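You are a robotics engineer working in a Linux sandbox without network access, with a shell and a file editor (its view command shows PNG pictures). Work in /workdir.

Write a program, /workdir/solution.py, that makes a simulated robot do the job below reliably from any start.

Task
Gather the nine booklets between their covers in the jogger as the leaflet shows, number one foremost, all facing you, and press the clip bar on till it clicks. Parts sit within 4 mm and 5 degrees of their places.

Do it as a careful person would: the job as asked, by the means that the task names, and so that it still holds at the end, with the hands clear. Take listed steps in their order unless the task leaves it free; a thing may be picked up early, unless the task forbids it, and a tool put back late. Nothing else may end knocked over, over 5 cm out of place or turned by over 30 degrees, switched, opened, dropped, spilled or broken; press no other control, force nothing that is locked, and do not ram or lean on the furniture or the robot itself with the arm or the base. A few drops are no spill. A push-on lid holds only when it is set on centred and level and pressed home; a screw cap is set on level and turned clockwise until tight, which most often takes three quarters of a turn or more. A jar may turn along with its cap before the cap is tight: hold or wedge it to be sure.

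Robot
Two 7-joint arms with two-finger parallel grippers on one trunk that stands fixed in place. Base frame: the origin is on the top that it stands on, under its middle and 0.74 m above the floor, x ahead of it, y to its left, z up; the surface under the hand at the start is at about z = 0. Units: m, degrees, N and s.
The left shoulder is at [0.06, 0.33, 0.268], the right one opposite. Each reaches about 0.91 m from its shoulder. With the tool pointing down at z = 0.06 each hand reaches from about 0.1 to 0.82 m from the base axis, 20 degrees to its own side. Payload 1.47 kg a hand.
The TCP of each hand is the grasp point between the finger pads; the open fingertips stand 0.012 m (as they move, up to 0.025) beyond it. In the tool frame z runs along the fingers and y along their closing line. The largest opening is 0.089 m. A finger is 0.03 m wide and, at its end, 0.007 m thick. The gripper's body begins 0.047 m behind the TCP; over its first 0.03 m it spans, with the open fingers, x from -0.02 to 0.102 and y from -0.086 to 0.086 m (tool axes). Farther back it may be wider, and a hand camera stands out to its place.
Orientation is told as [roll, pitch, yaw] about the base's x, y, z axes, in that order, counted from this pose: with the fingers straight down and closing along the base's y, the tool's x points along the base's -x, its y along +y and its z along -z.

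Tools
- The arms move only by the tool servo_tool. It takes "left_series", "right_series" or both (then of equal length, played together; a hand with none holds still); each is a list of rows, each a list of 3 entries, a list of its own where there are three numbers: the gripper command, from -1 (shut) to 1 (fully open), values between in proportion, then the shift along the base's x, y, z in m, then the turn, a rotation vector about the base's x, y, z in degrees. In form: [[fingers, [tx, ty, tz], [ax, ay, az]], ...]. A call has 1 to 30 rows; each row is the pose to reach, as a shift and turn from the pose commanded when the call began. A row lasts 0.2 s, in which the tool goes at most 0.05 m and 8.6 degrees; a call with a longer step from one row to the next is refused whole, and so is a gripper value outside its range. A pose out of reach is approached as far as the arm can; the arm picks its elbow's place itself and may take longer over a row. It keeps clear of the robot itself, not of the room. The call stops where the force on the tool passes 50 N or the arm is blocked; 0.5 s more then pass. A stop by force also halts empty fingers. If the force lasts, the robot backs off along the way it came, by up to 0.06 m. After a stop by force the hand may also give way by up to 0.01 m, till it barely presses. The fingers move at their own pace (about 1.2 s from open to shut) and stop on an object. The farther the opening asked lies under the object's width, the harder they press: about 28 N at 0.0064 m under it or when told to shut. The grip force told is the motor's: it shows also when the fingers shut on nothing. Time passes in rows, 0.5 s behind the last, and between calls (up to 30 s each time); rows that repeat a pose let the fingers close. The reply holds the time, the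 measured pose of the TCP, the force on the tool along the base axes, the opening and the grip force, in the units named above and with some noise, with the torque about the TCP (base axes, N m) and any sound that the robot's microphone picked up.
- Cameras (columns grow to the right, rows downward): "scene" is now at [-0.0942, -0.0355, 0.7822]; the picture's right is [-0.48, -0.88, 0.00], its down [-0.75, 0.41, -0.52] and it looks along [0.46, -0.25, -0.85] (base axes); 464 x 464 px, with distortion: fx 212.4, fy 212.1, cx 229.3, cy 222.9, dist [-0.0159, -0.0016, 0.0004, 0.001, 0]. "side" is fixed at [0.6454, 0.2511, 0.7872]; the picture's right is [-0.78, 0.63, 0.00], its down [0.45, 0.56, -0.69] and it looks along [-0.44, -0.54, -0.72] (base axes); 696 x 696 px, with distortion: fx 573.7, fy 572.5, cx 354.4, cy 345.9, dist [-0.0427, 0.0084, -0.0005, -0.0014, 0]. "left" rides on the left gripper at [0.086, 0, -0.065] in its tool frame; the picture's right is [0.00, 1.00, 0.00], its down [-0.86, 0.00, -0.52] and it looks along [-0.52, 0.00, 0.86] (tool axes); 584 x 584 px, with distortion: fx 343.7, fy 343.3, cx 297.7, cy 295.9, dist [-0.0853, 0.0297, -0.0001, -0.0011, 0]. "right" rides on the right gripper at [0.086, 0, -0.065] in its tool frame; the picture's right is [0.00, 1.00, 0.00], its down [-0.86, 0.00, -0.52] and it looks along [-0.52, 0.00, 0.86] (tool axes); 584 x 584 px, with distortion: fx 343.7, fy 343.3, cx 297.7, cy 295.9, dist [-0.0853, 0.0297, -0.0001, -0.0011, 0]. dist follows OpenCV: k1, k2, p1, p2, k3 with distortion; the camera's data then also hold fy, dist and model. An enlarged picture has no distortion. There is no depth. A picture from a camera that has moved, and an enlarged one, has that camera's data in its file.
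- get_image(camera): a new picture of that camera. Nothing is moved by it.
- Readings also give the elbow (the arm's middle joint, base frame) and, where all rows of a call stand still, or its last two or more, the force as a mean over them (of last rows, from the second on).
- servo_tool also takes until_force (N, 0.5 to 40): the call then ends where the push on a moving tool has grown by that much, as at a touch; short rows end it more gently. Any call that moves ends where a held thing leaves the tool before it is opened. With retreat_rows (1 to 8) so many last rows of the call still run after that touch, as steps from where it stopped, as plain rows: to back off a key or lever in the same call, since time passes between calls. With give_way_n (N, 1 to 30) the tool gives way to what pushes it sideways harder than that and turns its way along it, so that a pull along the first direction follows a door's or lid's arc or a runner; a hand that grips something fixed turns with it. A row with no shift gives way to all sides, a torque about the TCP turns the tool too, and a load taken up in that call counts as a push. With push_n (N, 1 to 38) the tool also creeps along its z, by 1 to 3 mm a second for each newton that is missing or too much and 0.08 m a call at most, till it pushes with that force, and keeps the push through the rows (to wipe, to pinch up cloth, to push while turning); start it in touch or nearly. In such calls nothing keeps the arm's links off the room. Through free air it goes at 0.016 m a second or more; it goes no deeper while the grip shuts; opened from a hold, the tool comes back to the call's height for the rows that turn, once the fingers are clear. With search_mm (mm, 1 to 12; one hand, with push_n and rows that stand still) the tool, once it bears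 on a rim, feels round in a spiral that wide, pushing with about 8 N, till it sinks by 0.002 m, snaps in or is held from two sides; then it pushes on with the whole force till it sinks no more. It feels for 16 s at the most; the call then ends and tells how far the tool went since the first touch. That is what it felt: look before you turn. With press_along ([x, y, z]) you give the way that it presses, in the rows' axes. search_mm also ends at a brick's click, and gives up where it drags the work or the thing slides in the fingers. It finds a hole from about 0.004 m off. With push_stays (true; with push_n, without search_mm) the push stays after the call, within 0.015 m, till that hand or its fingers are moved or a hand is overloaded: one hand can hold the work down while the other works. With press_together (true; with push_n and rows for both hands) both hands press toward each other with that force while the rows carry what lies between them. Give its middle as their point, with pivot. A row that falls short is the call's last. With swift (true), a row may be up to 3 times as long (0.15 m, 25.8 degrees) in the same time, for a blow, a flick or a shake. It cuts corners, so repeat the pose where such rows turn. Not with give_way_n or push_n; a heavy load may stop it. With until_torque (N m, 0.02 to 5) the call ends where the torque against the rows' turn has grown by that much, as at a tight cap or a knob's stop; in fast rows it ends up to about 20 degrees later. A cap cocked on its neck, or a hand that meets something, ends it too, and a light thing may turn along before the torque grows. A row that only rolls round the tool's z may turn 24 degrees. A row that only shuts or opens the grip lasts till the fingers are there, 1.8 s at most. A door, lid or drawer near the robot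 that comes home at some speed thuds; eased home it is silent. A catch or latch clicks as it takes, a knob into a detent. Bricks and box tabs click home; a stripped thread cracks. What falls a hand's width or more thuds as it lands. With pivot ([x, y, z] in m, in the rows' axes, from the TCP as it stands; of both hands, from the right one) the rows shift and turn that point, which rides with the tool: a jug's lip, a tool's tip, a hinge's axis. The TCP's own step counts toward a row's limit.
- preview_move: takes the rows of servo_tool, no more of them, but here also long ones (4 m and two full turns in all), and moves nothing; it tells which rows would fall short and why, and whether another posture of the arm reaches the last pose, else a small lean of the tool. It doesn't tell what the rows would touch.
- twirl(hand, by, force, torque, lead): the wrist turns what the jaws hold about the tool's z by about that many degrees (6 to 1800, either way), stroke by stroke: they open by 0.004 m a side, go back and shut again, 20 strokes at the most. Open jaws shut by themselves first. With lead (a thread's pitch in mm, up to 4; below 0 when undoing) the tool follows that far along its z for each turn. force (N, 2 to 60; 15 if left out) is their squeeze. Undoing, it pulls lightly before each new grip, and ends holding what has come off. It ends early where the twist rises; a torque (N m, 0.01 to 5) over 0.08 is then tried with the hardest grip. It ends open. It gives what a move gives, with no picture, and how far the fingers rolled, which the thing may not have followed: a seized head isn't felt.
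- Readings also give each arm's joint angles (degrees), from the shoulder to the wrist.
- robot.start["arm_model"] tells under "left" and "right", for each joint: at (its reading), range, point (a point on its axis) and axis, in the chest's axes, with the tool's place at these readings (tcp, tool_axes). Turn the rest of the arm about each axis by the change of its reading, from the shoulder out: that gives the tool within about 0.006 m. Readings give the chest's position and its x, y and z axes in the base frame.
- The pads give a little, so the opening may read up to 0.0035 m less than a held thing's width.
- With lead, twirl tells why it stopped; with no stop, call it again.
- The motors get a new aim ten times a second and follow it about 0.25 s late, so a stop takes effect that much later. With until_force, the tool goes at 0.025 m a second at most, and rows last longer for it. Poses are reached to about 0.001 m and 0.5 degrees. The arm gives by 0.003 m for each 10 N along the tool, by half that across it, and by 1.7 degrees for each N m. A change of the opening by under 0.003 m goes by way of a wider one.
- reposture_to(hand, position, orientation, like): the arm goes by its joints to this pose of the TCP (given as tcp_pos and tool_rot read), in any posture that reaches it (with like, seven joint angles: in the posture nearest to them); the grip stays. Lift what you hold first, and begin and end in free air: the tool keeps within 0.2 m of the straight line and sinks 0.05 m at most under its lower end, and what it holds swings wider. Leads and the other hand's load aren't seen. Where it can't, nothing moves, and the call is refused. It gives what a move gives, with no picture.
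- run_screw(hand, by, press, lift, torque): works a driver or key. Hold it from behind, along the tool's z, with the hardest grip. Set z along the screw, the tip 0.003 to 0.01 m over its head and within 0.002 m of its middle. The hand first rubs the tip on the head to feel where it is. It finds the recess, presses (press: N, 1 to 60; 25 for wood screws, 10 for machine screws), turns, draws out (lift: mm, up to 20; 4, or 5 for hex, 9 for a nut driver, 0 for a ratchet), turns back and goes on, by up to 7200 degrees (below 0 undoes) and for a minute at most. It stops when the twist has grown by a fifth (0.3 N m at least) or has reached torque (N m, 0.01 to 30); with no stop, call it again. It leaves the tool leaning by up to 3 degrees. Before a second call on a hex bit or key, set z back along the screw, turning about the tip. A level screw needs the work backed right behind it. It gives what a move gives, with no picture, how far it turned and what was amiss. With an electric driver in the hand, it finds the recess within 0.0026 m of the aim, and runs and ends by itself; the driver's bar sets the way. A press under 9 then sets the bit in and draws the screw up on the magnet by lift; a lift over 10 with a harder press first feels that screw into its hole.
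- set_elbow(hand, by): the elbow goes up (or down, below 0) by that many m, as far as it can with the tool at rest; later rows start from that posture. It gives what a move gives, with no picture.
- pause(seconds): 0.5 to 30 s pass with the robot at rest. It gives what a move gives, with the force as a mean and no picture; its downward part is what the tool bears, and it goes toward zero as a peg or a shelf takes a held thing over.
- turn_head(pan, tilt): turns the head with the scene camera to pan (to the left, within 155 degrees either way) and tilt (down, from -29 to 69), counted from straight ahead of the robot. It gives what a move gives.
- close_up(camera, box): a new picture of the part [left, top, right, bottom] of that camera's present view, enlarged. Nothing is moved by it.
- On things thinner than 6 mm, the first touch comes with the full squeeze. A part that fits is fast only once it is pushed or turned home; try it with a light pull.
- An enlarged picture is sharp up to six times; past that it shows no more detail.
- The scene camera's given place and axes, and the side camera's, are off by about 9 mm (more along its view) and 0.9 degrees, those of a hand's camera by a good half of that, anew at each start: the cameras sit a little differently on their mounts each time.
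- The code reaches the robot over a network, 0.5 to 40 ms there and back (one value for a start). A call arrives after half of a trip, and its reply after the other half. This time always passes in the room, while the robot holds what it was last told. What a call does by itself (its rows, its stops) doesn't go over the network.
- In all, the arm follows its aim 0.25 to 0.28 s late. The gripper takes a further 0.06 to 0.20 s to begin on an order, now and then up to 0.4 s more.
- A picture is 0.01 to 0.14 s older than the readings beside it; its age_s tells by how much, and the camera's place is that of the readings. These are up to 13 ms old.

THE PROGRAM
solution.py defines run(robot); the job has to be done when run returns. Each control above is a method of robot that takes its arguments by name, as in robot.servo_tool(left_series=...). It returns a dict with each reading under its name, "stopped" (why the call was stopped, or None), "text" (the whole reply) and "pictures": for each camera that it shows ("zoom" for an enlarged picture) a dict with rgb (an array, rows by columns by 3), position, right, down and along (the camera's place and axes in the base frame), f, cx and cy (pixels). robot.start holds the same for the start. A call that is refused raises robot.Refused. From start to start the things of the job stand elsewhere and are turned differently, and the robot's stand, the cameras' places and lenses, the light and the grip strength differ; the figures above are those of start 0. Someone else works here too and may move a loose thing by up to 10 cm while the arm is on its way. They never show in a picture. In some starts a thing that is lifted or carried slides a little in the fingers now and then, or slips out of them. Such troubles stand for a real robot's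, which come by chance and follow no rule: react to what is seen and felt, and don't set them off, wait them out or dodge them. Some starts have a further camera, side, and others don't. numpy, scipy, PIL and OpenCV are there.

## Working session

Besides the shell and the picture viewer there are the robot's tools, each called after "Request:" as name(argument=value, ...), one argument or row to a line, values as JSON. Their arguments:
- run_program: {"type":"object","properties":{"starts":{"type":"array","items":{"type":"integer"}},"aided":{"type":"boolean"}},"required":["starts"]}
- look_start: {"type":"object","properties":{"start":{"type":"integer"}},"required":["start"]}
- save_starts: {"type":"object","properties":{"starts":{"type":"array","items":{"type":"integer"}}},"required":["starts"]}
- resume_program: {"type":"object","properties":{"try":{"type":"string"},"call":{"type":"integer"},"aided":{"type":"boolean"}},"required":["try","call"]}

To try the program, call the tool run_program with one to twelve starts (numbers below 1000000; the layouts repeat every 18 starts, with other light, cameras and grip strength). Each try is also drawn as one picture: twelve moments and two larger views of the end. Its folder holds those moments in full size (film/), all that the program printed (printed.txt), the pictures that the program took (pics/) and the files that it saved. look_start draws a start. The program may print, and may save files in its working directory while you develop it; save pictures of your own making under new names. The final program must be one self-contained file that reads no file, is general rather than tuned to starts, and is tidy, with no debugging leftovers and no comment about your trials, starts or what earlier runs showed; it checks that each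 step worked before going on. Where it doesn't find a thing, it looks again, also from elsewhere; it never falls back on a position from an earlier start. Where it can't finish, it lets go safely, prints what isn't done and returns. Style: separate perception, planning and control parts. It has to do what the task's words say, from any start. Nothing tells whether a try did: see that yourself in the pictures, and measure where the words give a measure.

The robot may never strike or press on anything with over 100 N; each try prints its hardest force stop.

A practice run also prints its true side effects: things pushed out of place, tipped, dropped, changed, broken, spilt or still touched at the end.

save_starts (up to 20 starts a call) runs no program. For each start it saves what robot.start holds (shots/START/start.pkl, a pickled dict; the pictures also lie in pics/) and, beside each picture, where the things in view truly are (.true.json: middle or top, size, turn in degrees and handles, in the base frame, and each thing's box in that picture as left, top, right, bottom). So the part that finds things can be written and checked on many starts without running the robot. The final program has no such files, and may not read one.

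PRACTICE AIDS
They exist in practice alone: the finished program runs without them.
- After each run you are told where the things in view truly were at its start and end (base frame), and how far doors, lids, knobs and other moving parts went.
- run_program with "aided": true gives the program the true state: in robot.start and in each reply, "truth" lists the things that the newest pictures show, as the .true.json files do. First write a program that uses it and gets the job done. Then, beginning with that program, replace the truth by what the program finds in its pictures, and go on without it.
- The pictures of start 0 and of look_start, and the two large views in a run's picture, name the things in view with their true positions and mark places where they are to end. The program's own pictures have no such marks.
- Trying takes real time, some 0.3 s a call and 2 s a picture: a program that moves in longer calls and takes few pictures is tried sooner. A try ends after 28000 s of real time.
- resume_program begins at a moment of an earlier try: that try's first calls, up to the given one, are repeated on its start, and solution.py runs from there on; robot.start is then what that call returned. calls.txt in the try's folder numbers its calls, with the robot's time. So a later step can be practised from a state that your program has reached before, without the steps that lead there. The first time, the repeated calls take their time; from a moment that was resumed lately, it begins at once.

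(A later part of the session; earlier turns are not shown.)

```bash
cd /workdir && cat src/00_head.py src/55_plan.py src/60_arm.py
```

```text
"""Gather nine booklets between their covers in a paper jogger and press the clip bar on.

The hand cameras find the things by fitting their known shapes to the edges in the pictures.
Each sheet is drawn from its stand by the top edge, stood against the pack and let lean back.
"""

import itertools
from contextlib import suppress
from dataclasses import dataclass
from functools import partial

import cv2
import numpy as np
from scipy.ndimage import maximum_filter1d
from scipy.optimize import least_squares, linear_sum_assignment
from scipy.spatial.transform import Rotation


class Trouble(Exception):
    """A step did not work out."""


class OutOfReach(Trouble):
    """The arm has no way to a pose."""


class EmptyHand(Trouble):
    """The fingers have missed or lost what they were to hold."""


def ease(kinematics, poses):
    """How comfortably the arm takes the poses one after another; below zero it cannot."""
    scores, last = [], None
    for pose in poses:
        joints = kinematics.solve(pose)
        if joints is None or (last is not None and abs(joints[6] - last[6]) > 120):
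            return -1.0
        camera = (pose @ CAMERA_ON_TOOL)[:3, 3] - kinematics.shoulder
        elbow = abs(kinematics.chain(joints)[1][3, 1]) - abs(kinematics.shoulder[1])
        scores += [kinematics.slack(joints) - 3, joints[1] + 75, 8 if joints[2] else 90, joints[3] - 28,
                   400 * (np.linalg.norm(camera[:2]) - 0.11), 4000 * (kinematics.elbow_room - elbow)]
        last = joints
    return min(scores)


def viewpoints(kinematics, target, distance, heading, slant):
    """Reachable tool poses that look at a target, those nearest to the heading first.

    The target shows a little above the picture's middle, clear of the fingers.
    """
    aside = 21.0
    sight = CAMERA_ON_TOOL[:3, 3] + distance * turn(y=-aside)[:3, 2]
    for change in sorted(range(-165, 181, 15), key=abs):
        pose = shift(*target) @ turn(z=heading + change) @ turn(y=aside - slant) @ TOOL_DOWN @ shift(*-sight)
        if pose[2, 3] > SAFE_HEIGHT and ease(kinematics, [pose]) > 18:
            yield pose


def outward(kinematics, target):
    """The heading from the shoulder to a target."""
    return np.degrees(np.arctan2(target[1] - kinematics.shoulder[1], target[0] - kinematics.shoulder[0]))


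def lifted(kinematics, pose, grip):
    """The tool's pose with a sheet drawn clear of everything, tipped sideways if reach asks for it."""
    for tip in (0, 10, -10, 20, -20, 30, -30, 40, -40):
        tool = pose @ grip @ turn(y=tip)
        lowest = moved(tool @ np.linalg.inv(grip), UNNAMED.shape)[:, 2].min()
        tool = shift(z=CARRY_HEIGHT - lowest) @ tool
        if ease(kinematics, [pose @ grip, tool]) > 5:
            return tool
    return None


def slid(grip, along, up, angle):
    """The grip after the held thing has slid and turned between the fingers."""
    return shift(*grip[:3, 3]) @ np.linalg.inv(shift(along, 0, up) @ turn(y=angle)) @ shift(*-grip[:3, 3]) @ grip


def before_seat(seat, ahead, above, tilt=RELEASE_TILT):
    """A sheet's pose on its way to its seat, with the top tilted away from the pack."""
    return seat @ shift(0, -ahead, above) @ turn(x=tilt)


def sheet_grips(kinematics, pose, seat):
    """Tool poses in a sheet's axes with which it can be drawn out and stood on its seat, the best first."""
    ranked = []
    for tilt, flip in itertools.product((0, 20, -20), (0, 180)):
        grip = shift(z=SHEET_HEIGHT - GRIP_DEPTH) @ turn(z=flip) @ TOOL_DOWN @ turn(y=tilt)
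        taking = [pose @ shift(z=HOVER) @ grip, pose @ grip]
        putting = [before_seat(seat, *ENTRY) @ grip, before_seat(seat, 0, 0) @ grip]
        score = min(ease(kinematics, taking), ease(kinematics, putting))
        if score > 0 and lifted(kinematics, pose, grip) is not None:
            swing = abs(kinematics.solve(taking[1])[6] - kinematics.solve(putting[0])[6])
            ranked.append((abs(tilt) * 5 + swing / 20 - min(score, 25), grip))
    return [grip for _, grip in sorted(ranked, key=lambda pair: pair[0])]


def surface(solids):
    return np.vstack([face_points(solid, face, 6) for solid in solids for face in range(6)] + list(solids))


def room(solids, poses, obstacles):
    """How near some solids come to the obstacles in any of the poses."""
    points = surface(solids)
    return min(clearance(moved(pose, points), obstacles) for pose in poses)


def column(pose):
    """Poses on the straight way down to this one."""
    return [shift(z=height) @ pose for height in (0.2, 0.12, 0.06, 0.03, 0)]


def bar_grips(kinematics, pose, seat, obstacles, margin=0.004):
    """Tool poses in the bar's axes with which it can be picked up and pressed on its seat, the best first."""
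    ranked = []
    for tilt, flip in itertools.product((0, 10, -10, 20, -20, 28, -28), (0, 180)):
        grip = shift(z=BAR_GRIP_HEIGHT) @ turn(z=flip) @ TOOL_DOWN @ turn(y=tilt)
        taking = [pose @ grip, shift(z=SAFE_HEIGHT) @ pose @ grip]
        putting = [seat @ shift(z=0.09) @ grip, seat @ grip]
        score = min(ease(kinematics, taking), ease(kinematics, putting))
        if score > 0 and room(hand_shape(BAR_OPENING), column(pose @ grip), obstacles) > margin:
            wrist = moved(pose @ grip, (0, 0, -0.25)) - kinematics.shoulder
            cramped = 1000 * max(0.0, 0.25 - np.linalg.norm(wrist[:2]))
            ranked.append((cramped + tilt ** 2 / 20 - min(score, 15), grip))
    return [grip for _, grip in sorted(ranked, key=lambda pair: pair[0])]


def bar_strokes(kinematics, pose, seat, obstacles):
    """Pairs of tool poses between which the fingertips can slide the bar to where a hand has room for it."""
    ends = [pose @ turn(z=heading) @ shift(y=distance) @ turn(z=-heading)
            for distance in (0.04, 0.07, 0.1, 0.14) for heading in range(0, 360, 30)]
    ends = [end for end in ends if room(BAR, between(pose, end, 0.02), obstacles) > 0.002
            and bar_grips(kinematics, end, seat, obstacles, 0.012)]
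    for lean, end, tilt, yaw in itertools.product((0, 12, -12), ends, (0, 15, -15, 30, -30), (90, 270, 0, 180)):
        touch = shift(z=BAR_HEIGHT) @ turn(z=yaw) @ TOOL_DOWN @ turn(tilt, lean) @ shift(z=-FINGERTIP)
        way = column(pose @ touch) + column(end @ touch)[::-1]
        if ease(kinematics, way) > 0 and room(hand_shape(0), way, obstacles) > 0.003:
            yield pose @ touch, end @ touch


def foot_pushes(kinematics, pose):
    """Tool poses that set the fingertips on the face of a sheet in the jogger, near its foot."""
    for flip in (0, 180):
        tool = pose @ shift(0, -0.007, 0.05) @ turn(x=40) @ turn(z=flip) @ TOOL_DOWN @ shift(-0.035, 0, -FINGERTIP)
        if ease(kinematics, [tool @ shift(z=-0.24), tool]) > 0:
            yield tool


# --------------------------------------------------------------------------------------
# Control: one arm with its hand and camera
# --------------------------------------------------------------------------------------

class Arm:
    """Moves one hand and keeps its latest readings. A move that goes amiss raises Trouble."""

    def __init__(self, robot, side):
        self.robot, self.side = robot, side
        chest = shift(*robot.start["chest position"])
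        chest[:3, :3] = np.array(robot.start["chest axes"]).T
        self.kinematics = Kinematics(robot.start["arm_model"][side], chest)
        self.mount, self.sounds = np.zeros(6), []
        self._read(robot.start)
        self.aim = self.pose
        self.opening = FULL_OPENING

    @property
    def holding(self):
        return self.opening == 0 and self.width > 0.0008

    def _read(self, reply):
        self.pose = shift(*reply[self.side + "_tcp_pos"])
        rotation = Rotation.from_euler("xyz", reply[self.side + "_tool_rot"], degrees=True)
        self.pose[:3, :3] = rotation.as_matrix() @ TOOL_DOWN[:3, :3]
        self.joints = np.array(reply[self.side + "_joint angles"], float)
        self.width = reply[self.side + "_width"]
        self.text = reply.get("text", "")
        self.sounds += [line for line in self.text.splitlines() if line.startswith("heard")]
        return reply.get("stopped") or ""

    def _rows(self, poses):
        fingers = float(np.clip(2 * self.opening / FULL_OPENING - 1, -1, 1))
        rows = [[fingers, (pose[:3, 3] - self.aim[:3, 3]).tolist(),
                 rotation_vector(pose[:3, :3] @ self.aim[:3, :3].T).tolist()] for pose in poses]
        return {self.side + "_series": rows}

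    def _servo(self, poses, **options):
        stopped = self._read(self.robot.servo_tool(**self._rows(poses), **options))
        if "as much as was asked" in stopped:
            way = [pose for a, b in zip([self.aim] + poses, poses) for pose in between(a, b, 0.0002)]
            self.aim = min(way, key=lambda pose: np.linalg.norm(pose[:3, 3] - self.pose[:3, 3]))
            return True
        self._arrive(poses[-1], stopped)
        return False

    def _arrive(self, goal, stopped):
        short = "out of reach" in self.text and not near(self.pose, goal, 0.004, 4)
        self.aim = self.pose if stopped or short else goal
        if self.opening == 0 and (not self.holding or "left the tool" in stopped):
            self.width = 0.0
            raise EmptyHand("the fingers are empty")
        if stopped or short or not near(self.pose, goal, 0.02, 6):
            raise Trouble(stopped.split(";")[0] or "the hand fell short")

    def move(self, *goals, step=0.035, rest=2, **options):
        """Go through the goals in straight lines, easing into the last. Tells whether a touch ended it."""
        poses = [self.aim]
        for goal in goals:
            poses += between(poses[-1], goal, step)
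        poses = poses[1:-1] + [blend(poses[-2], poses[-1], part) for part in (0.6, 0.9)] + [goals[-1]] * (1 + rest)
        return any(self._servo(poses[first:first + 30], **options) for first in range(0, len(poses), 30))

    def _reposture(self, goal, joints):
        angles = Rotation.from_matrix(goal[:3, :3] @ TOOL_DOWN[:3, :3]).as_euler("xyz", degrees=True)
        try:
            reply = self.robot.reposture_to(hand=self.side, position=goal[:3, 3].tolist(),
                                            orientation=angles.tolist(), like=joints.tolist())
        except self.robot.Refused as refusal:
            raise OutOfReach(str(refusal)) from refusal
        self._arrive(goal, self._read(reply))

    def travel(self, goal):
        """Go by the joints to a pose in free air, in stages if it cannot be done at once."""
        joints = self.kinematics.solve(goal)
        if joints is None:
            raise OutOfReach("a pose is out of reach")
        try:
            self._reposture(goal, joints)
        except OutOfReach:
            for stage in np.linspace(self.joints, joints, 5)[1:-1]:
                pose = self.kinematics.chain(stage)[0]
                pose[2, 3] = max(pose[2, 3], min(self.aim[2, 3], goal[2, 3]))
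                self._reposture(pose, stage)
            self._reposture(goal, joints)

    def approach(self, start, *goals):
        """Travel to a pose, if that can be done, and tell whether the goals are in reach from there."""
        try:
            self.travel(start)
        except OutOfReach:
            return False
        return self.robot.preview_move(**self._rows(goals))["text"].startswith("every row is in reach")

    def reach(self, *goals):
        """Go slowly through the goals, where nothing ought to be in the way."""
        if self.move(*goals, step=0.005, rest=1, until_force=5):
            raise Trouble("the hand met something")

    def stroke(self, start, end, force):
        """Set the shut fingertips down on a thing and draw it along."""
        self.set_fingers(NEARLY_SHUT)
        self.reach(shift(z=0.015) @ start)
        if not self.move(shift(z=-0.006) @ start, step=0.001, until_force=2):
            raise Trouble("the fingertips did not meet it")
        self.move(end @ np.linalg.inv(start) @ self.aim, step=0.004, push_n=force, press_along=[0, 0, -1])
        self.move(shift(z=0.02) @ self.aim, step=0.005, rest=0)
        self.rise(SAFE_HEIGHT)

    def rise(self, height):
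        if self.aim[2, 3] < height - 0.002:
            self.move(shift(z=height - self.aim[2, 3]) @ self.aim, rest=0)

    def tuck(self):
        self.rise(SAFE_HEIGHT)
        self.travel(self.kinematics.chain(TUCKED)[0])

    def set_fingers(self, opening):
        self.opening = opening
        self._servo([self.aim] * 3)

    def look(self, solids=None):
        """A view through the hand's camera, enlarged to show just the solids if they are given."""
        camera = self.pose @ CAMERA_ON_TOOL, self.mount, moved(self.pose, gripper_shape(self.width))
        if solids is None:
            return View(self.robot.get_image(camera=self.side)["pictures"][self.side], *camera)
        frame = View(self.robot.start["pictures"][self.side], *camera).frame(solids)
        return View(self.robot.close_up(camera=self.side, box=frame)["pictures"]["zoom"], *camera)
```

```bash
cd /workdir && cat src/20_shapes.py src/25_scene.py src/40_find.py
```

```text
# --------------------------------------------------------------------------------------
# The things' shapes, in their own axes: x to the right as seen from the front, y back, z up
# --------------------------------------------------------------------------------------

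SHEET_WIDTH, SHEET_HEIGHT = 0.148, 0.21
BOOKLET_THICKNESS, COVER_THICKNESS = 0.0022, 0.002
SLOT_PITCH, STAND_HEIGHT = 0.036, 0.048
PLATE_HEIGHT = 0.15
BAR_HEIGHT, BAR_WIDTH, BAR_WALL = 0.022, 0.0285, 0.002

# The jogger's tray: its origin lies where the shelf meets the leaning back plate.
TRAY = shift(0, -0.0085, 0.022) @ turn(x=-20)

TOOL_DOWN = np.diag([-1.0, 1.0, -1.0, 1.0])
CAMERA_ON_TOOL = np.array([[0, -0.856, -0.517, 0.086], [1, 0, 0, 0], [0, -0.517, 0.856, -0.065], [0, 0, 0, 1]])
MOUNT_SPREAD = np.array([0.005, 0.005, 0.01, 0.6, 0.6, 0.6])
FULL_OPENING = 0.089
FINGERTIP = 0.025       # beyond the TCP, when shut


def jogger_shape():
    depth = (-0.0505, 0.005)
    sides = [box((0.0755, 0.0815), depth, (0, 0.056)),
             tapered(((0.0755, 0.0815), depth, 0.056), ((0.081, 0.0815), depth, 0.075))]
    tray = [box((-0.0755, 0.0755), (0, 0.0048), (0, PLATE_HEIGHT)), box((-0.0815, 0.0815), depth, (-0.0052, 0))]
    tray += sides + [mirrored(side, 0) for side in sides]
    strut = tapered(((0.0573, 0.0631), (-0.0085, 0.0716), 0.012), ((0.0573, 0.0631), (0.0361, 0.0371), 0.1335))
    return np.array([box((-0.1, 0.1), (-0.0807, 0.0807), (0, 0.012)), *moved(TRAY, tray), strut, mirrored(strut, 0)])


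def bar_shape():
    length, width = (-0.076, 0.076), (-BAR_WIDTH / 2, BAR_WIDTH / 2)
    return np.array([box(length, width, (0.007, BAR_HEIGHT)),
                     tapered(((-0.0755, 0.0755), (-0.0178, 0.0178), 0), ((-0.0755, 0.0755), width, 0.007)),
                     tapered(((-0.0797, 0.0797), (-0.0127, 0.0127), 0), (length, (-0.0127, 0.0127), 0.007))])


def sheet_shape(thickness):
    return box((-SHEET_WIDTH / 2, SHEET_WIDTH / 2), (-thickness / 2, thickness / 2), (0, SHEET_HEIGHT))


def slot_middle(slots, slot):
    return shift(y=SLOT_PITCH * (slot - (slots - 1) / 2))


def stand_shape(slots):
    """The block, and its slots as patches on its top."""
    half = slots * SLOT_PITCH / 2 + 0.0022
    patch = box((-0.0772, 0.0772), (-0.0031, 0.0031), (STAND_HEIGHT - 0.002, STAND_HEIGHT + 0.0002))
    return np.array([box((-0.0832, 0.0832), (-half, half), (0, STAND_HEIGHT)),
                     *(moved(slot_middle(slots, slot), patch) for slot in range(slots))])


def slot_pose(slots, slot, lean):
    """Where a sheet rests in a stand. A booklet leans back (1) or forward (-1) as far as the slot lets it."""
    return slot_middle(slots, slot) @ shift(0, -0.002 * lean, 0.0087) @ turn(x=-5.38 * lean)


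def gripper_shape(opening):
    """Generous hulls of the fingers, their links and the gripper's body, in the tool's axes."""
    inner = opening / 2
    tip = 0.027 - 0.013 * (opening / FULL_OPENING) ** 2
    pad = tapered(((-0.018, 0.018), (inner - 0.002, inner + 0.022), tip - 0.06),
                  ((-0.017, 0.017), (inner - 0.002, inner + 0.009), tip))
    links = box((-0.022, 0.022), (inner, inner + 0.045), (-0.075, tip - 0.045))
    body = box((-0.02, 0.02), (-0.06, 0.06), (-0.08, -0.047))
    return np.array([pad, links, mirrored(pad, 1), mirrored(links, 1), body])


def hand_shape(opening):
    """The gripper with its camera and the wrist."""
    return np.array([*gripper_shape(opening), box((0.02, 0.105), (-0.025, 0.025), (-0.11, -0.047)),
                     box((-0.042, 0.042), (-0.06, 0.06), (-0.22, -0.075))])


def robot_shape(shoulders):
    """The head's pole and the columns under the shoulders, in the base frame."""
    column = box((-0.058, 0.058), (-0.058, 0.058), (0, 0.25))
    return np.array([box((-0.06, 0.085), (-0.045, 0.045), (0, 0.13)),
                     *(moved(shift(*shoulder[:2]), column) for shoulder in shoulders)])


JOGGER, BAR = jogger_shape(), bar_shape()


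@dataclass(frozen=True)
class Sheet:
    """A booklet or a cover, with the colour of its edges."""
    name: str
    colour: tuple
    thickness: float = BOOKLET_THICKNESS

    @property
    def shape(self):
        return sheet_shape(self.thickness)

    @property
    def lean(self):
        """How it leans in a slot: the thinner, the farther."""
        return 1 + (BOOKLET_THICKNESS - self.thickness) / 0.004


# The order in which the leaflet stands them in the jogger.
SHEETS = [
    Sheet("back cover", (112, 114, 110), COVER_THICKNESS),
    Sheet("booklet 9", (113, 83, 56)),
    Sheet("booklet 8", (192, 123, 128)),
    Sheet("booklet 7", (98, 67, 121)),
    Sheet("booklet 6", (50, 75, 118)),
    Sheet("booklet 5", (41, 102, 92)),
    Sheet("booklet 4", (67, 120, 64)),
    Sheet("booklet 3", (190, 161, 40)),
    Sheet("booklet 2", (210, 115, 46)),
    Sheet("booklet 1", (152, 50, 42)),
    Sheet("front cover", (213, 206, 168), COVER_THICKNESS),
]
UNNAMED = Sheet("sheet", ())


class Stand:
    """A slotted stand. `sheets` holds what is still in it, by slots counted from the front."""

    def __init__(self, slots):
        self.slots, self.place = slots, np.zeros(3)
        self.sheets = dict.fromkeys(range(slots), UNNAMED)

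    def shape(self, without=None):
        sheets = [moved(slot_pose(self.slots, slot, sheet.lean), sheet.shape)
                  for slot, sheet in self.sheets.items() if slot != without]
        return np.array([*stand_shape(self.slots), *sheets])

    @property
    def solids(self):
        return moved(on_table(self.place), self.shape())

    def pose_in(self, slot, lean=1.0):
        return on_table(self.place) @ slot_pose(self.slots, slot, lean)


class Jogger:
    """The jogger with the pack gathered so far."""

    def __init__(self, place):
        self.place, self.pack = place, []

    @property
    def tray(self):
        return on_table(self.place) @ TRAY

    @property
    def depth(self):
        return sum(sheet.thickness for sheet in self.pack)

    @property
    def shape(self):
        pack = [moved(TRAY @ shift(y=-self.depth / 2), sheet_shape(self.depth))] if self.pack else []
        return np.array([*JOGGER, *pack])

    @property
    def solids(self):
        return moved(on_table(self.place), self.shape)

    def seat_of(self, sheet):
        """Where the next sheet is to lie."""
        return self.tray @ shift(y=-self.depth - sheet.thickness / 2)

    @property
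    def bar_seat(self):
        return self.tray @ shift(0, -self.depth / 2, SHEET_HEIGHT + BAR_WALL - BAR_HEIGHT)


def find_black(view, solids, others=(), guesses=()):
    """The best fit of a thing whose first solid is black, or None."""
    for fit in search(view, solids, others, guesses):
        if fit.support > 0.55 and looks_black(view, moved(on_table(fit.values), solids), others):
            return fit
    return None


def spot_stand(view, others):
    """A stand roughly where the view shows a row of sheets. Its length and its front are left open."""
    stand = Stand(5)
    stand.place = search(view, stand.shape(), others)[0].values
    return stand


def identify_stand(views, spotted, stands, others):
    """Tell which of the stands has been spotted and measure its place, trying all that look alike from above."""
    def fitted(stand):
        tops = [moved(slot_pose(stand.slots, slot, 1), (0, 0, SHEET_HEIGHT))[1] for slot in stand.sheets]
        places = [place_of(middle @ turn(z=flip) @ shift(y=-top)) for top in tops[1:-1] for flip in (0, 180)]
        note("alike", [int(refit(views, stand.shape(), place, others).merit) for place in places])
        return stand, best_of(refit(views, stand.shape(), place, others) for place in places)

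    middle = on_table(place_of(spotted.pose_in(2) @ shift(z=SHEET_HEIGHT)))
    stand, fit = max(map(fitted, stands), key=lambda pair: pair[1].merit)
    note("stand", stand.slots, fit)
    if fit.support < 0.62:
        raise Trouble("a stand could not be made out")
    stand.place = fit.values
    return stand


def follow_stand(view, stand, slot, others):
    """Update the place of a stand, which may have been moved. The sheet in this slot may lean any way."""
    def best_near(places):
        return best_of(refit([view], shape, place, [*others, sheet]) for place in places)

    shape, sheet = stand.shape(without=slot), moved(stand.pose_in(slot), UNNAMED.shape)
    fit = best_near([stand.place])
    rival = best_near((x, y, stand.place[2] + wrap(yaw - stand.place[2], 180))
                      for x, y, yaw in likely_places(view, shape, others, 5))
    rival = best_near(place_of(on_table(rival.values) @ shift(y=step)) for step in (0, -SLOT_PITCH, SLOT_PITCH))
    if rival.support > fit.support + 0.03 and rival.merit > fit.merit:
        note("rival", fit, rival)
        fit = rival
    note("stand", stand.slots, fit)
    if fit.support < 0.58:
        raise Trouble("its stand could not be made out")
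    stand.place = fit.values


LEANS = np.arange(-1.2, 1.25, 0.01)
LEANING_BACK = np.exp(-((LEANS - 1) / 0.12) ** 2)


def top_edge_colours(view, poses):
    """For each pose of a sheet, the colour along its top edge (not a number where that is hidden)."""
    line = np.linspace((-0.065, 0, SHEET_HEIGHT), (0.065, 0, SHEET_HEIGHT), 40)
    points = np.array([moved(pose, line) for pose in poses])
    return np.array([np.median(row[seen], axis=0) if seen.sum() >= 8 else np.full(3, np.nan)
                     for row, seen in zip(view.sample(view.project(points), view.image), map(view.sees, points))])


def likeness(colours, colour):
    """From 0 to 1: how like the colours are to this one, with little regard to brightness."""
    logs = np.log(np.nan_to_num(colours) + 10) - np.log(colour + 10)
    return np.exp(-(np.linalg.norm(logs - 0.75 * logs.mean(1, keepdims=True), axis=1) / 0.25) ** 2)


def top_edges(view, stand, slot):
    """For each lean of a sheet in a slot: the colour along its top, and how clearly that is a narrow strip."""
    leans = LEANS[0] + 0.01 * np.arange(-9, len(LEANS) + 9)
    colours = top_edge_colours(view, [stand.pose_in(slot, lean) for lean in leans])
    slope = np.linalg.norm(np.log(colours[6:] + 10) - np.log(colours[:-6] + 10), axis=1)
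    return np.nan_to_num(colours[9:-9]), np.nan_to_num(np.sqrt(slope[:-12] * slope[12:]))


def edge_colour(view, stand, slot):
    """The colour of the top edge of a sheet that leans back in a slot."""
    colours, clarity = top_edges(view, stand, slot)
    return colours[np.argmax(clarity * colours.mean(1) * LEANING_BACK)]


def find_lean(views, stand, slot, colour):
    """The lean of the sheet with this colour in its slot that the views agree on. The last is the closest."""
    def evidence(view):
        colours, clarity = top_edges(view, stand, slot)
        return np.sqrt(clarity) * likeness(colours, colour)

    merits = np.array([evidence(view) for view in views])
    agreed = np.exp(np.log(maximum_filter1d(merits, 13) + 0.03).mean(0))
    best = np.argmax((agreed + 0.2 * merits[-1]) * (1 + LEANING_BACK / len(views)))
    note("lean", LEANS[best].round(2), merits[:, best].round(2), agreed[best].round(2), agreed[np.abs(LEANS - LEANS[best]) > 0.25].max().round(2))
    if agreed[best] < 0.15:
        raise Trouble("it is not to be seen in its slot")
    return LEANS[best]


def name_colours(colours):
    """Tell which sheet has which edge colour, whatever the brightness and cast of the picture."""
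    def features(values):
        logs = np.log(np.array(values) / np.mean(values, axis=0) + 0.15)
        return logs - 0.6 * logs.mean(1, keepdims=True)

    misfit = np.linalg.norm(features(colours)[:, None] - features([sheet.colour for sheet in SHEETS]), axis=2)
    rows, columns = linear_sum_assignment(misfit ** 2)
    note("colours", np.round(np.array(colours)[np.argsort(columns)]).astype(int).tolist(), misfit[rows, columns].round(2), columns)
    if misfit[rows, columns].max() > 0.45:
        raise Trouble("the booklets' colours are unclear")
    return [SHEETS[column] for column in columns]


def fit_pose(view, solids, poses, spread, others=(), reaches=(10, 6, 4, 2.5, 2)):
    """The best pose of a thing near one of the poses, with its fit. The spread is in its own axes."""
    def posed(pose, at):
        return pose @ shift(*at[:3]) @ turn(*at[3:])

    def fitted(pose):
        fit = fit_edges([view], lambda at: moved(posed(pose, at), solids), np.zeros(6), spread, others, reaches)
        return posed(pose, fit.values), fit

    return max(map(fitted, poses), key=lambda pair: pair[1].merit)


def calibrate(views, solids):
    """Fit the place of a thing on the table together with the mount that the views share."""
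    def pose_in(view):
        guesses = [shift(z=height) @ on_table(place) for place in likely_places(view, solids, (), 2)
                   for height in (-0.012, 0, 0.012)]
        return fit_pose(view, solids, guesses, (0.01, 0.01, 0.015, 0.6, 0.6, 3), reaches=(16, 10, 6, 4, 3))[0]

    def errors(at):
        expected = [view.project(moved(on_table(at), solids), at[3:]) for view in views]
        return np.r_[np.ravel(expected - seen) / 10, at[3:] / MOUNT_SPREAD]

    poses = [pose_in(view) for view in views]
    seen = np.array([view.project(moved(pose, solids)) for view, pose in zip(views, poses)])
    rough = least_squares(errors, np.r_[place_of(poses[0]), np.zeros(6)], x_scale="jac").x
    views[0].mount[:] = rough[3:]
    return fit_edges(views, lambda at: moved(on_table(at), solids), rough[:3], (0.01, 0.01, 4),
                     reaches=(6, 4, 3, 2, 2), with_mount=True)


def slide_in_hand(view, solids, tool, grip):
    """How far a held thing has slid along its x and z and turned between the fingers."""
    pinch = tool @ np.linalg.inv(grip) @ shift(*grip[:3, 3])
    guesses = [pinch @ turn(y=angle) @ shift(z=-drop) for angle in (0, -2, 2, -4, 4, -7, 7) for drop in (0, 0.005)]
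    pose, fit = fit_pose(view, solids - grip[:3, 3], guesses, (0.002, 0.001, 0.003, 0.4, 2, 0.4),
                         reaches=(24, 14, 8, 4, 2.5, 2))
    change = np.linalg.inv(pinch) @ pose
    note("slide", (change[:3, 3] * 1e3).round(1), rotation_vector(change).round(1), round(fit.support, 2), fit.count)
    if fit.support < 0.5:
        raise Trouble("what the hand holds could not be made out")
    return change[0, 3], change[2, 3], rotation_vector(change)[1]


def pose_in_jogger(view, jogger, sheet, colours):
    """The pose of a sheet that leans on the pack, its foot perhaps not home."""
    seat = jogger.seat_of(sheet)
    guesses = [seat @ shift(y=-out) @ turn(x=-np.degrees(out / (SHEET_HEIGHT if jogger.pack else PLATE_HEIGHT)))
               for out in np.arange(0, 0.045, 0.005)]
    pose, fit = fit_pose(view, sheet.shape[None], guesses, (0.002, 0.002, 0.0005, 0.6, 0.2, 0.5),
                         moved(on_table(jogger.place), JOGGER), reaches=(4, 3, 2, 2))
    change = np.linalg.inv(seat) @ pose
    note("seat", (change[:3, 3] * 1e3).round(1), rotation_vector(change).round(1), round(fit.support, 2), fit.count)
    strip = top_edge_colours(view, [pose @ shift(y=across) for across in np.linspace(-0.002, 0.002, 9)])
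    rivals = np.max([likeness(strip, colour) for colour in colours.values()], axis=0)
    if fit.support < 0.55 or (likeness(strip, colours[sheet]) < np.maximum(rivals, 0.18)).all():
        raise Trouble("it is not to be seen on the pack")
    return pose
```

```bash
cd /workdir && cat src/10_geometry.py src/30_view.py src/35_search.py src/50_kin.py; ls shots | head -30; ls runs | tail -5
```

```text
# --------------------------------------------------------------------------------------
# Geometry: poses are 4 x 4 matrices, solids are hexahedra given by their eight corners
# --------------------------------------------------------------------------------------

CORNER_BITS = np.array([[i & 1, i >> 1 & 1, i >> 2 & 1] for i in range(8)])
EDGES = np.array([(i, i | b) for b in (1, 2, 4) for i in range(8) if not i & b])
FACES = np.array([(0, 2, 6, 4), (1, 3, 7, 5), (0, 1, 5, 4), (2, 3, 7, 6), (0, 1, 3, 2), (4, 5, 7, 6)])


def unit(v):
    return v / (np.linalg.norm(v, axis=-1, keepdims=True) + 1e-12)


def wrap(angle, period=360.0):
    return (angle + period / 2) % period - period / 2


def shift(x=0.0, y=0.0, z=0.0):
    pose = np.eye(4)
    pose[:3, 3] = x, y, z
    return pose


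def turn(x=0.0, y=0.0, z=0.0):
    """The pose turned by a rotation vector in degrees."""
    pose = np.eye(4)
    pose[:3, :3] = cv2.Rodrigues(np.radians(np.array([x, y, z], float)))[0]
    return pose


def rotation_vector(matrix):
    return Rotation.from_matrix(matrix[:3, :3]).as_rotvec(degrees=True)


def on_table(place):
    """The pose of a thing standing at (x, y, yaw)."""
    return shift(place[0], place[1]) @ turn(z=place[2])


def place_of(pose):
    return np.r_[pose[:2, 3], np.degrees(np.arctan2(pose[1, 0], pose[0, 0]))]


def moved(pose, points):
    return np.asarray(points, float) @ pose[:3, :3].T + pose[:3, 3]


def box(xs, ys, zs):
    return np.array([xs, ys, zs], float)[np.arange(3), CORNER_BITS]


def tapered(lower, upper):
    """A solid between two level rectangles, each given as (xs, ys, z)."""
    return np.vstack([box(xs, ys, (z, z))[:4] for xs, ys, z in (lower, upper)])


def mirrored(solid, axis):
    return solid * (1 - 2 * np.eye(3)[axis])


def face_planes(solids):
    quads = solids[:, FACES]
    normals = unit(np.cross(quads[:, :, 2] - quads[:, :, 0], quads[:, :, 3] - quads[:, :, 1]))
    middles = quads.mean(2)
    normals *= np.sign(((middles - solids.mean(1, keepdims=True)) * normals).sum(-1, keepdims=True))
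    return normals, (normals * middles).sum(-1)


def hidden(points, eye, solids):
    """Which of the points are screened from the eye by one of the solids."""
    normals, offsets = face_planes(solids)
    here = np.einsum("nk,sfk->nsf", points, normals) - offsets + 1e-4
    rate = (normals @ eye - offsets + 1e-4) - here
    crossing = -here / np.where(np.abs(rate) < 1e-12, 1e-12, rate)
    enter = np.where(rate < 0, crossing, 0.0).max(-1)
    leave = np.where(rate >= 0, crossing, 1.0).min(-1)
    return (np.maximum(enter, 0) < np.minimum(leave, 1)).any(-1)


def clearance(points, solids):
    """A lower bound of the distance between the points and the solids, negative inside."""
    normals, offsets = face_planes(solids)
    return (np.einsum("nk,sfk->nsf", points, normals) - offsets).max(-1).min()


def blend(start, goal, part):
    pose = turn(*rotation_vector(goal[:3, :3] @ start[:3, :3].T) * part) @ start
    pose[:3, 3] = start[:3, 3] + (goal[:3, 3] - start[:3, 3]) * part
    return pose


def gap(start, goal):
    """The distance and the angle between two poses."""
    return np.linalg.norm(goal[:3, 3] - start[:3, 3]), np.linalg.norm(rotation_vector(goal[:3, :3] @ start[:3, :3].T))


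def near(first, second, distance, angle):
    return bool(np.less(gap(first, second), (distance, angle)).all())


def between(start, goal, step):
    """Evenly spaced poses from just after the start up to the goal."""
    distance, angle = gap(start, goal)
    count = max(1, int(np.ceil(max(distance / step, angle / min(7.0, 350 * step)))))
    return [blend(start, goal, (i + 1) / count) for i in range(count)]


# --------------------------------------------------------------------------------------
# Perception: cameras and the fitting of shapes to the edges in their pictures
# --------------------------------------------------------------------------------------

class View:
    """A picture with its camera. `mount` corrects the camera's given pose (m and degrees)."""

    def __init__(self, picture, given, mount, screens=()):
        self.image = np.asarray(picture["rgb"], np.float32)
        self.smooth = cv2.GaussianBlur(self.image, (0, 0), 0.8)
        self.size = np.array(self.image.shape[1::-1])
        self.given = given
        self.focal = np.array([picture["f"], picture.get("fy", picture["f"])])
        self.centre = np.array([picture["cx"], picture["cy"]])
        self.dist = np.array(picture.get("dist", np.zeros(5)), float)
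        self.mount = mount
        self.screens = np.reshape(screens, (-1, 8, 3))

    def pose(self, mount=None):
        mount = self.mount if mount is None else mount
        return self.given @ shift(*mount[:3]) @ turn(*mount[3:])

    @property
    def eye(self):
        return self.pose()[:3, 3]

    @property
    def backdrop(self):
        """The prevailing colour, which is the table's in a wide view."""
        return np.median(self.image[self.free_of(()) > 0], axis=0)

    def project(self, points, mount=None):
        pose = self.pose(mount)
        local = (points - pose[:3, 3]) @ pose[:3, :3]
        depth = np.maximum(local[..., 2], 1e-3)
        x, y = np.clip(local[..., 0] / depth, -3, 3), np.clip(local[..., 1] / depth, -3, 3)
        k1, k2, p1, p2, k3 = self.dist
        r2 = np.minimum(x * x + y * y, 3.0)
        radial = 1 + r2 * (k1 + r2 * (k2 + r2 * k3))
        bent = np.stack([x * radial + 2 * p1 * x * y + p2 * (r2 + 2 * x * x),
                         y * radial + 2 * p2 * x * y + p1 * (r2 + 2 * y * y)], -1)
        return bent * self.focal + self.centre

    def sees(self, points, solids=(), border=3):
        pixels = self.project(points)
        seen = ((pixels > border) & (pixels < self.size - 1 - border)).all(-1)
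        solids = np.concatenate([np.reshape(solids, (-1, 8, 3)), self.screens])
        if len(solids) and seen.any():
            seen[seen] = ~hidden(points[seen], self.eye, solids)
        return seen

    def frame(self, solids, margin=18):
        """A square part of the picture round the solids, as left, top, right, bottom."""
        pixels = np.clip(self.project(np.reshape(solids, (-1, 3))), 0, self.size)
        side = int(np.clip(np.ptp(pixels, axis=0).max() + 2 * margin, 110, self.size.min() - 2))
        corner = np.clip((pixels.min(0) + pixels.max(0) - side) / 2, 0, self.size - 1 - side).astype(int)
        return [*corner.tolist(), *(corner + side).tolist()]

    def free_of(self, solids):
        """A mask of the picture that leaves out its rim, the solids and the screens."""
        mask = np.pad(np.ones(self.size[::-1] - 2, np.float32), 1)
        for solid in [*solids, *self.screens]:
            cv2.fillConvexPoly(mask, cv2.convexHull(self.project(solid).round().astype(np.int32)), 0)
        return cv2.erode(mask, np.ones((7, 7)))

    def sample(self, pixels, image=None):
        """The colours at an array of pixels with two leading axes."""
        pixels = pixels.astype(np.float32)
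        return cv2.remap(self.smooth if image is None else image, pixels[..., 0], pixels[..., 1],
                         cv2.INTER_LINEAR, borderMode=cv2.BORDER_REPLICATE)


class EdgeMatches:
    """Points on the visible edges of some solids, each paired with the picture's edge near it."""

    SPACING = 5.0
    MIN_CONTRAST = 0.022

    def __init__(self, view, solids, others, reach):
        self.view = view
        self.edge, self.part = self._spread(solids)
        seen = view.sees(self.points(solids), np.concatenate([solids, others]))
        self.edge, self.part = self.edge[seen], self.part[seen]
        pixels = view.project(self.points(solids))
        tangent = unit(view.project(self.points(solids, 0.01)) - pixels)
        self.normal = tangent[:, ::-1] * (1, -1)
        offset, self.found = self._search(pixels, tangent, reach) if len(pixels) else (np.zeros(0), np.zeros(0, bool))
        self.target = pixels + offset[:, None] * self.normal

    def _spread(self, solids):
        """Pairs of an edge and a part of its length, evenly spaced in the picture."""
        ends = solids[:, EDGES].reshape(-1, 2, 1, 3)
        marks = np.linspace(0, 1, 17)
        pixels = np.clip(self.view.project(ends[:, 0] + marks[:, None] * (ends[:, 1] - ends[:, 0])), 0, self.view.size)
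        lengths = np.pad(np.linalg.norm(np.diff(pixels, axis=1), axis=2).cumsum(1), ((0, 0), (1, 0)))
        counts = np.round(lengths[:, -1] / self.SPACING).astype(int)
        parts = [np.interp((np.arange(n) + 0.5) * run[-1] / max(n, 1), run, marks) for n, run in zip(counts, lengths)]
        return np.repeat(np.arange(len(counts)), counts), np.concatenate(parts)

    def _search(self, pixels, tangent, reach):
        steps = np.arange(-reach - 1, reach + 1.01, 0.5)
        line = pixels[:, None] + steps[:, None] * self.normal[:, None]
        profile = np.mean([self.view.sample(line + t * tangent[:, None]) for t in (-2, 0, 2)], 0)
        slope = np.linalg.norm(profile[:, 2:] - profile[:, :-2], axis=-1)
        slope /= np.linalg.norm(profile, axis=-1).mean(1, keepdims=True) + 20
        before, middle, after = slope[:, :-2], slope[:, 1:-1], slope[:, 2:]
        peak = (middle >= before) & (middle > after) & (middle > self.MIN_CONTRAST)
        merit = peak * np.sqrt(np.minimum(middle, 0.12)) * np.exp(-(steps[2:-2] / reach) ** 2)
        best = (np.arange(len(pixels)), merit.argmax(1))
        bend = np.minimum(before[best] - 2 * middle[best] + after[best], -1e-9)
        fraction = np.clip(0.5 * (before[best] - after[best]) / bend, -0.5, 0.5)
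        return steps[2:-2][best[1]] + 0.5 * fraction, peak[best]

    def points(self, solids, ahead=0.0):
        ends = solids[:, EDGES].reshape(-1, 2, 3)[self.edge]
        return ends[:, 0] + (self.part + ahead)[:, None] * (ends[:, 1] - ends[:, 0])

    def errors(self, solids, mount=None):
        return ((self.view.project(self.points(solids), mount) - self.target) * self.normal).sum(1)


@dataclass
class Fit:
    values: np.ndarray
    support: float
    count: int

    @property
    def merit(self):
        """Edge points confirmed less those not confirmed."""
        return self.count * (2 * self.support - 1)


def fit_edges(views, build, guess, spread, others=(), reaches=(10, 6, 4, 2.5, 2), with_mount=False):
    """Adjust the values of the solids `build(values)` till their edges lie on those in the views.

    `spread` tells how far each value may plausibly be off. With `with_mount`, the mount that
    the views share is adjusted too. The fit's support is the share of edge points confirmed.
    """
    others = np.reshape(others, (-1, 8, 3))
    n = len(guess)
    mount = views[0].mount
    prior = np.r_[guess, np.zeros(6)] if with_mount else np.array(guess, float)
    scale = np.r_[spread, MOUNT_SPREAD] if with_mount else np.array(spread, float)
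    values = np.r_[guess, mount] if with_mount else prior.copy()

    def errors(matches, at):
        solids = build(at[:n])
        return np.concatenate([m.errors(solids, at[n:] if with_mount else None) for m in matches])

    for reach in reaches:
        matches = [EdgeMatches(view, build(values[:n]), others, reach) for view in views]
        found = np.concatenate([m.found for m in matches])
        if found.sum() < 8:
            return Fit(values[:n], 0.0, len(found))
        error = errors(matches, values)
        slopes = np.stack([(errors(matches, values + step) - error) / 1e-3 for step in np.diag(scale * 1e-3)], 1)
        change = np.zeros(len(values))
        for width in np.array([0.6, 0.4, 0.3, 0.25, 0.25]) * reach:
            weighted = slopes.T * (found / (1 + ((error + slopes @ change) / width) ** 2) ** 2 / (2 * reach))
            change = -np.linalg.solve(weighted @ slopes + np.eye(len(values)),
                                      weighted @ error + (values - prior) / scale)
        values = values + change * scale
        if with_mount:
            mount[:] = values[n:]
    confirmed = found & (np.abs(errors(matches, values)) < 1.2)
    return Fit(values[:n], float(confirmed.mean()), len(found))


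def level_outline(solids):
    """Points along the level upper edges that show from above, with the edges' directions."""
    points, headings = [], []
    for start, end in solids[:, EDGES[(EDGES >= 4).all(1)]].reshape(-1, 2, 3):
        along = end - start
        count = int(np.linalg.norm(along) / 0.012) if abs(along[2]) < 1e-3 else 0
        points += [start + along * (i + 0.5) / count for i in range(count)]
        headings += [np.arctan2(along[1], along[0])] * count
    shown = ~hidden(np.array(points), np.array([0, 0, 9.0]), solids)
    return np.array(points)[shown], np.array(headings)[shown]


def edge_field(view, grid, height, others):
    """The picture's edges mapped onto a level plane, as complex numbers of twice their direction."""
    points = np.dstack([grid, np.full(grid.shape[:2], height)])
    pixels = cv2.resize(view.project(points), None, fx=2, fy=2, interpolation=cv2.INTER_LINEAR)
    plan = np.log(view.sample(pixels) + 15)
    across = cv2.Sobel(plan, -1, 1, 0, scale=1 / 8) - 1j * cv2.Sobel(plan, -1, 0, 1, scale=1 / 8)
    field = (across ** 2).sum(-1) / ((np.abs(across) ** 2).sum(-1) + 0.06 ** 2)
    field *= view.sample(pixels, view.free_of(others))
    parts = [cv2.GaussianBlur(part.astype(np.float32), (0, 0), 1.2) for part in (field.real, field.imag)]
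    real, imaginary = (cv2.resize(part, grid.shape[1::-1], interpolation=cv2.INTER_AREA) for part in parts)
    return real + 1j * imaginary


def likely_places(view, solids, others, count):
    """The places (x, y, yaw) on the table where the solids' outline matches the view best."""
    cell, margin = 0.004, 45
    steps = np.arange(-130, 131) * cell
    grid = np.dstack(np.meshgrid(view.eye[0] + steps, view.eye[1] + steps, indexing="ij"))
    points, headings = level_outline(solids)
    heights, levels = np.unique(points[:, 2].round(3), return_inverse=True)
    fields = [np.pad(edge_field(view, grid, height, others), margin) for height in heights]
    yaws = np.arange(0, 360, 3)
    scores = np.zeros((len(yaws), *grid.shape[:2]), np.float32)
    for score, yaw in zip(scores, yaws):
        offsets = np.round(moved(turn(z=yaw), points)[:, :2] / cell).astype(int) + margin
        kinds = list(zip(levels, (headings + np.radians(yaw)).round(3)))
        responses = {kind: np.float32((fields[kind[0]] * np.exp(-2j * kind[1])).real) for kind in set(kinds)}
        for (row, column), kind in zip(offsets, kinds):
            score += responses[kind][row:row + len(steps), column:column + len(steps)]
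    places = []
    for _ in range(count):
        index, row, column = np.unravel_index(scores.argmax(), scores.shape)
        places.append(np.r_[grid[row, column], wrap(yaws[index])])
        alike = np.abs(wrap(yaws - yaws[index])) < 20
        scores[alike, max(row - 5, 0):row + 6, max(column - 5, 0):column + 6] = -np.inf
    return places


def best_of(fits):
    return max(fits, key=lambda fit: fit.merit)


def refit(views, solids, place, others=()):
    """Fit the place of a thing on the table. An uncalibrated camera needs more play in height."""
    fit = fit_edges(views, lambda at: moved(shift(z=at[3]) @ on_table(at), solids), np.r_[place, 0],
                    (0.01, 0.01, 4, 0.002 if views[0].mount.any() else 0.015), others)
    return Fit(fit.values[:3], fit.support, fit.count)


def search(view, solids, others=(), guesses=()):
    """Fits of a thing on the table from all over the view, the best first."""
    places = [*guesses, *likely_places(view, solids, others, 8)]
    return sorted((refit([view], solids, place, others) for place in places), key=lambda fit: -fit.merit)


def face_points(solid, face, count=12):
    """A grid of points on one face of a solid."""
    a, b, c, d = solid[FACES[face]]
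    u, v = (part.reshape(-1, 1) for part in np.meshgrid(*[(np.arange(count) + 0.5) / count] * 2))
    return (a * (1 - u) + b * u) * (1 - v) + (d * (1 - u) + c * u) * v


def top_colours(view, solid, solids):
    """The colours that show on the top face of one of the solids."""
    points = face_points(solid, 5)
    return view.sample(view.project(points)[None], view.image)[0][view.sees(points, solids)]


def looks_black(view, solids, others=()):
    """Whether the top of the first of the solids is colourless and darker than the table."""
    colours = top_colours(view, solids[0], [*solids, *others]) / view.backdrop
    black = (colours.max(1) < 0.75) & (np.ptp(colours, axis=1) < 0.3 * colours.max(1) + 0.03)
    return black.sum() > max(0.7 * len(black), 15)


# --------------------------------------------------------------------------------------
# Planning: arm postures, grips and viewpoints
# --------------------------------------------------------------------------------------

SAFE_HEIGHT = 0.3       # of the empty hand, over everything on the table
CARRY_HEIGHT = 0.255    # of a carried sheet's lowest corner
HOVER = 0.07            # over a grip, where the last look is taken
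GRIP_DEPTH = 0.006      # of the TCP under a sheet's top edge
BAR_GRIP_HEIGHT = 0.033
RELEASE_TILT = 12.0     # leaves room for a finger between the sheet and the pack
ENTRY = (0.045, 0.235, 20.0)
TUCKED = np.array([0, -55, 0, 120, 0, 135, 0], float)
NEARLY_SHUT, SHEET_OPENING, BAR_OPENING = 0.0002, 0.016, 0.048


class Kinematics:
    """One arm's chain of joints."""

    def __init__(self, model, chest):
        self.zero = np.array(model["at"], float)
        self.limits = np.array(model["range"], float)
        self.points = moved(chest, model["point"])
        self.axes = unit(np.array(model["axis"], float) @ chest[:3, :3].T)
        self.tool = chest @ shift(*model["tcp"]) @ turn(*rotation_vector(np.array(model["tool_axes"]).T))
        self.shoulder = self.points[0]
        self.elbow_room = 0.03      # outside the shoulder, where a wall may stand

    def chain(self, joints):
        """The tool's pose, and a point on each joint's axis with that axis."""
        pose, points, axes = np.eye(4), [], []
        for point, axis, angle in zip(self.points, self.axes, joints - self.zero):
            points.append(moved(pose, point))
            axes.append(pose[:3, :3] @ axis)
            step = turn(*axis * angle)
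            step[:3, 3] = point - step[:3, :3] @ point
            pose = pose @ step
        return pose @ self.tool, np.array(points), np.array(axes)

    def solve(self, pose):
        """The elbow-up posture for a pose, or None out of reach. The upper arm twists only to spare the wrist."""
        postures = []
        for twist in (0, 20, -20, 40, -40):
            joints = self._solve(pose, twist)
            if joints is None:
                break
            postures.append(joints)
            if abs(joints[6]) < self.limits[6, 1] - 8:
                break
        return max((joints for joints in postures if self.slack(joints) > 0), key=self.slack, default=None)

    def _solve(self, pose, twist):
        out = pose[:3, 3] - 0.25 * pose[:3, 2] - self.shoulder
        heading = np.degrees(np.arctan2(out[1], out[0])) * np.sign(self.axes[0, 2])
        joints = np.array([heading - twist, 0.0, twist, 95.0, 0.0, 85.0, 0.0])
        tool, _, axes = self.chain(joints)
        joints[6] = rotation_vector(pose[:3, :3] @ tool[:3, :3].T) @ axes[6]
        free = [0, 1, 3, 4, 5, 6]
        for _ in range(25):
            tool, points, axes = self.chain(joints)
            error = np.r_[pose[:3, 3] - tool[:3, 3], 0.3 * np.radians(rotation_vector(pose[:3, :3] @ tool[:3, :3].T))]
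            if np.linalg.norm(error) < 5e-4:
                return wrap(joints)
            slopes = np.c_[np.cross(axes, tool[:3, 3] - points), 0.3 * axes][free]
            step = np.degrees(np.linalg.solve(slopes @ slopes.T + 1e-4 * np.eye(6), slopes @ error))
            joints[free] += step * min(1.0, 25 / np.abs(step).max())
        return None

    def slack(self, joints):
        """Degrees left to the nearest joint limit."""
        return np.minimum(joints - self.limits[:, 0], self.limits[:, 1] - joints).min()


0
1
10
11
12
13
14
15
16
17
2
3
4
5
6
7
8
9
017_start8
018_start0
018_start1
018_start10
018_start3
```

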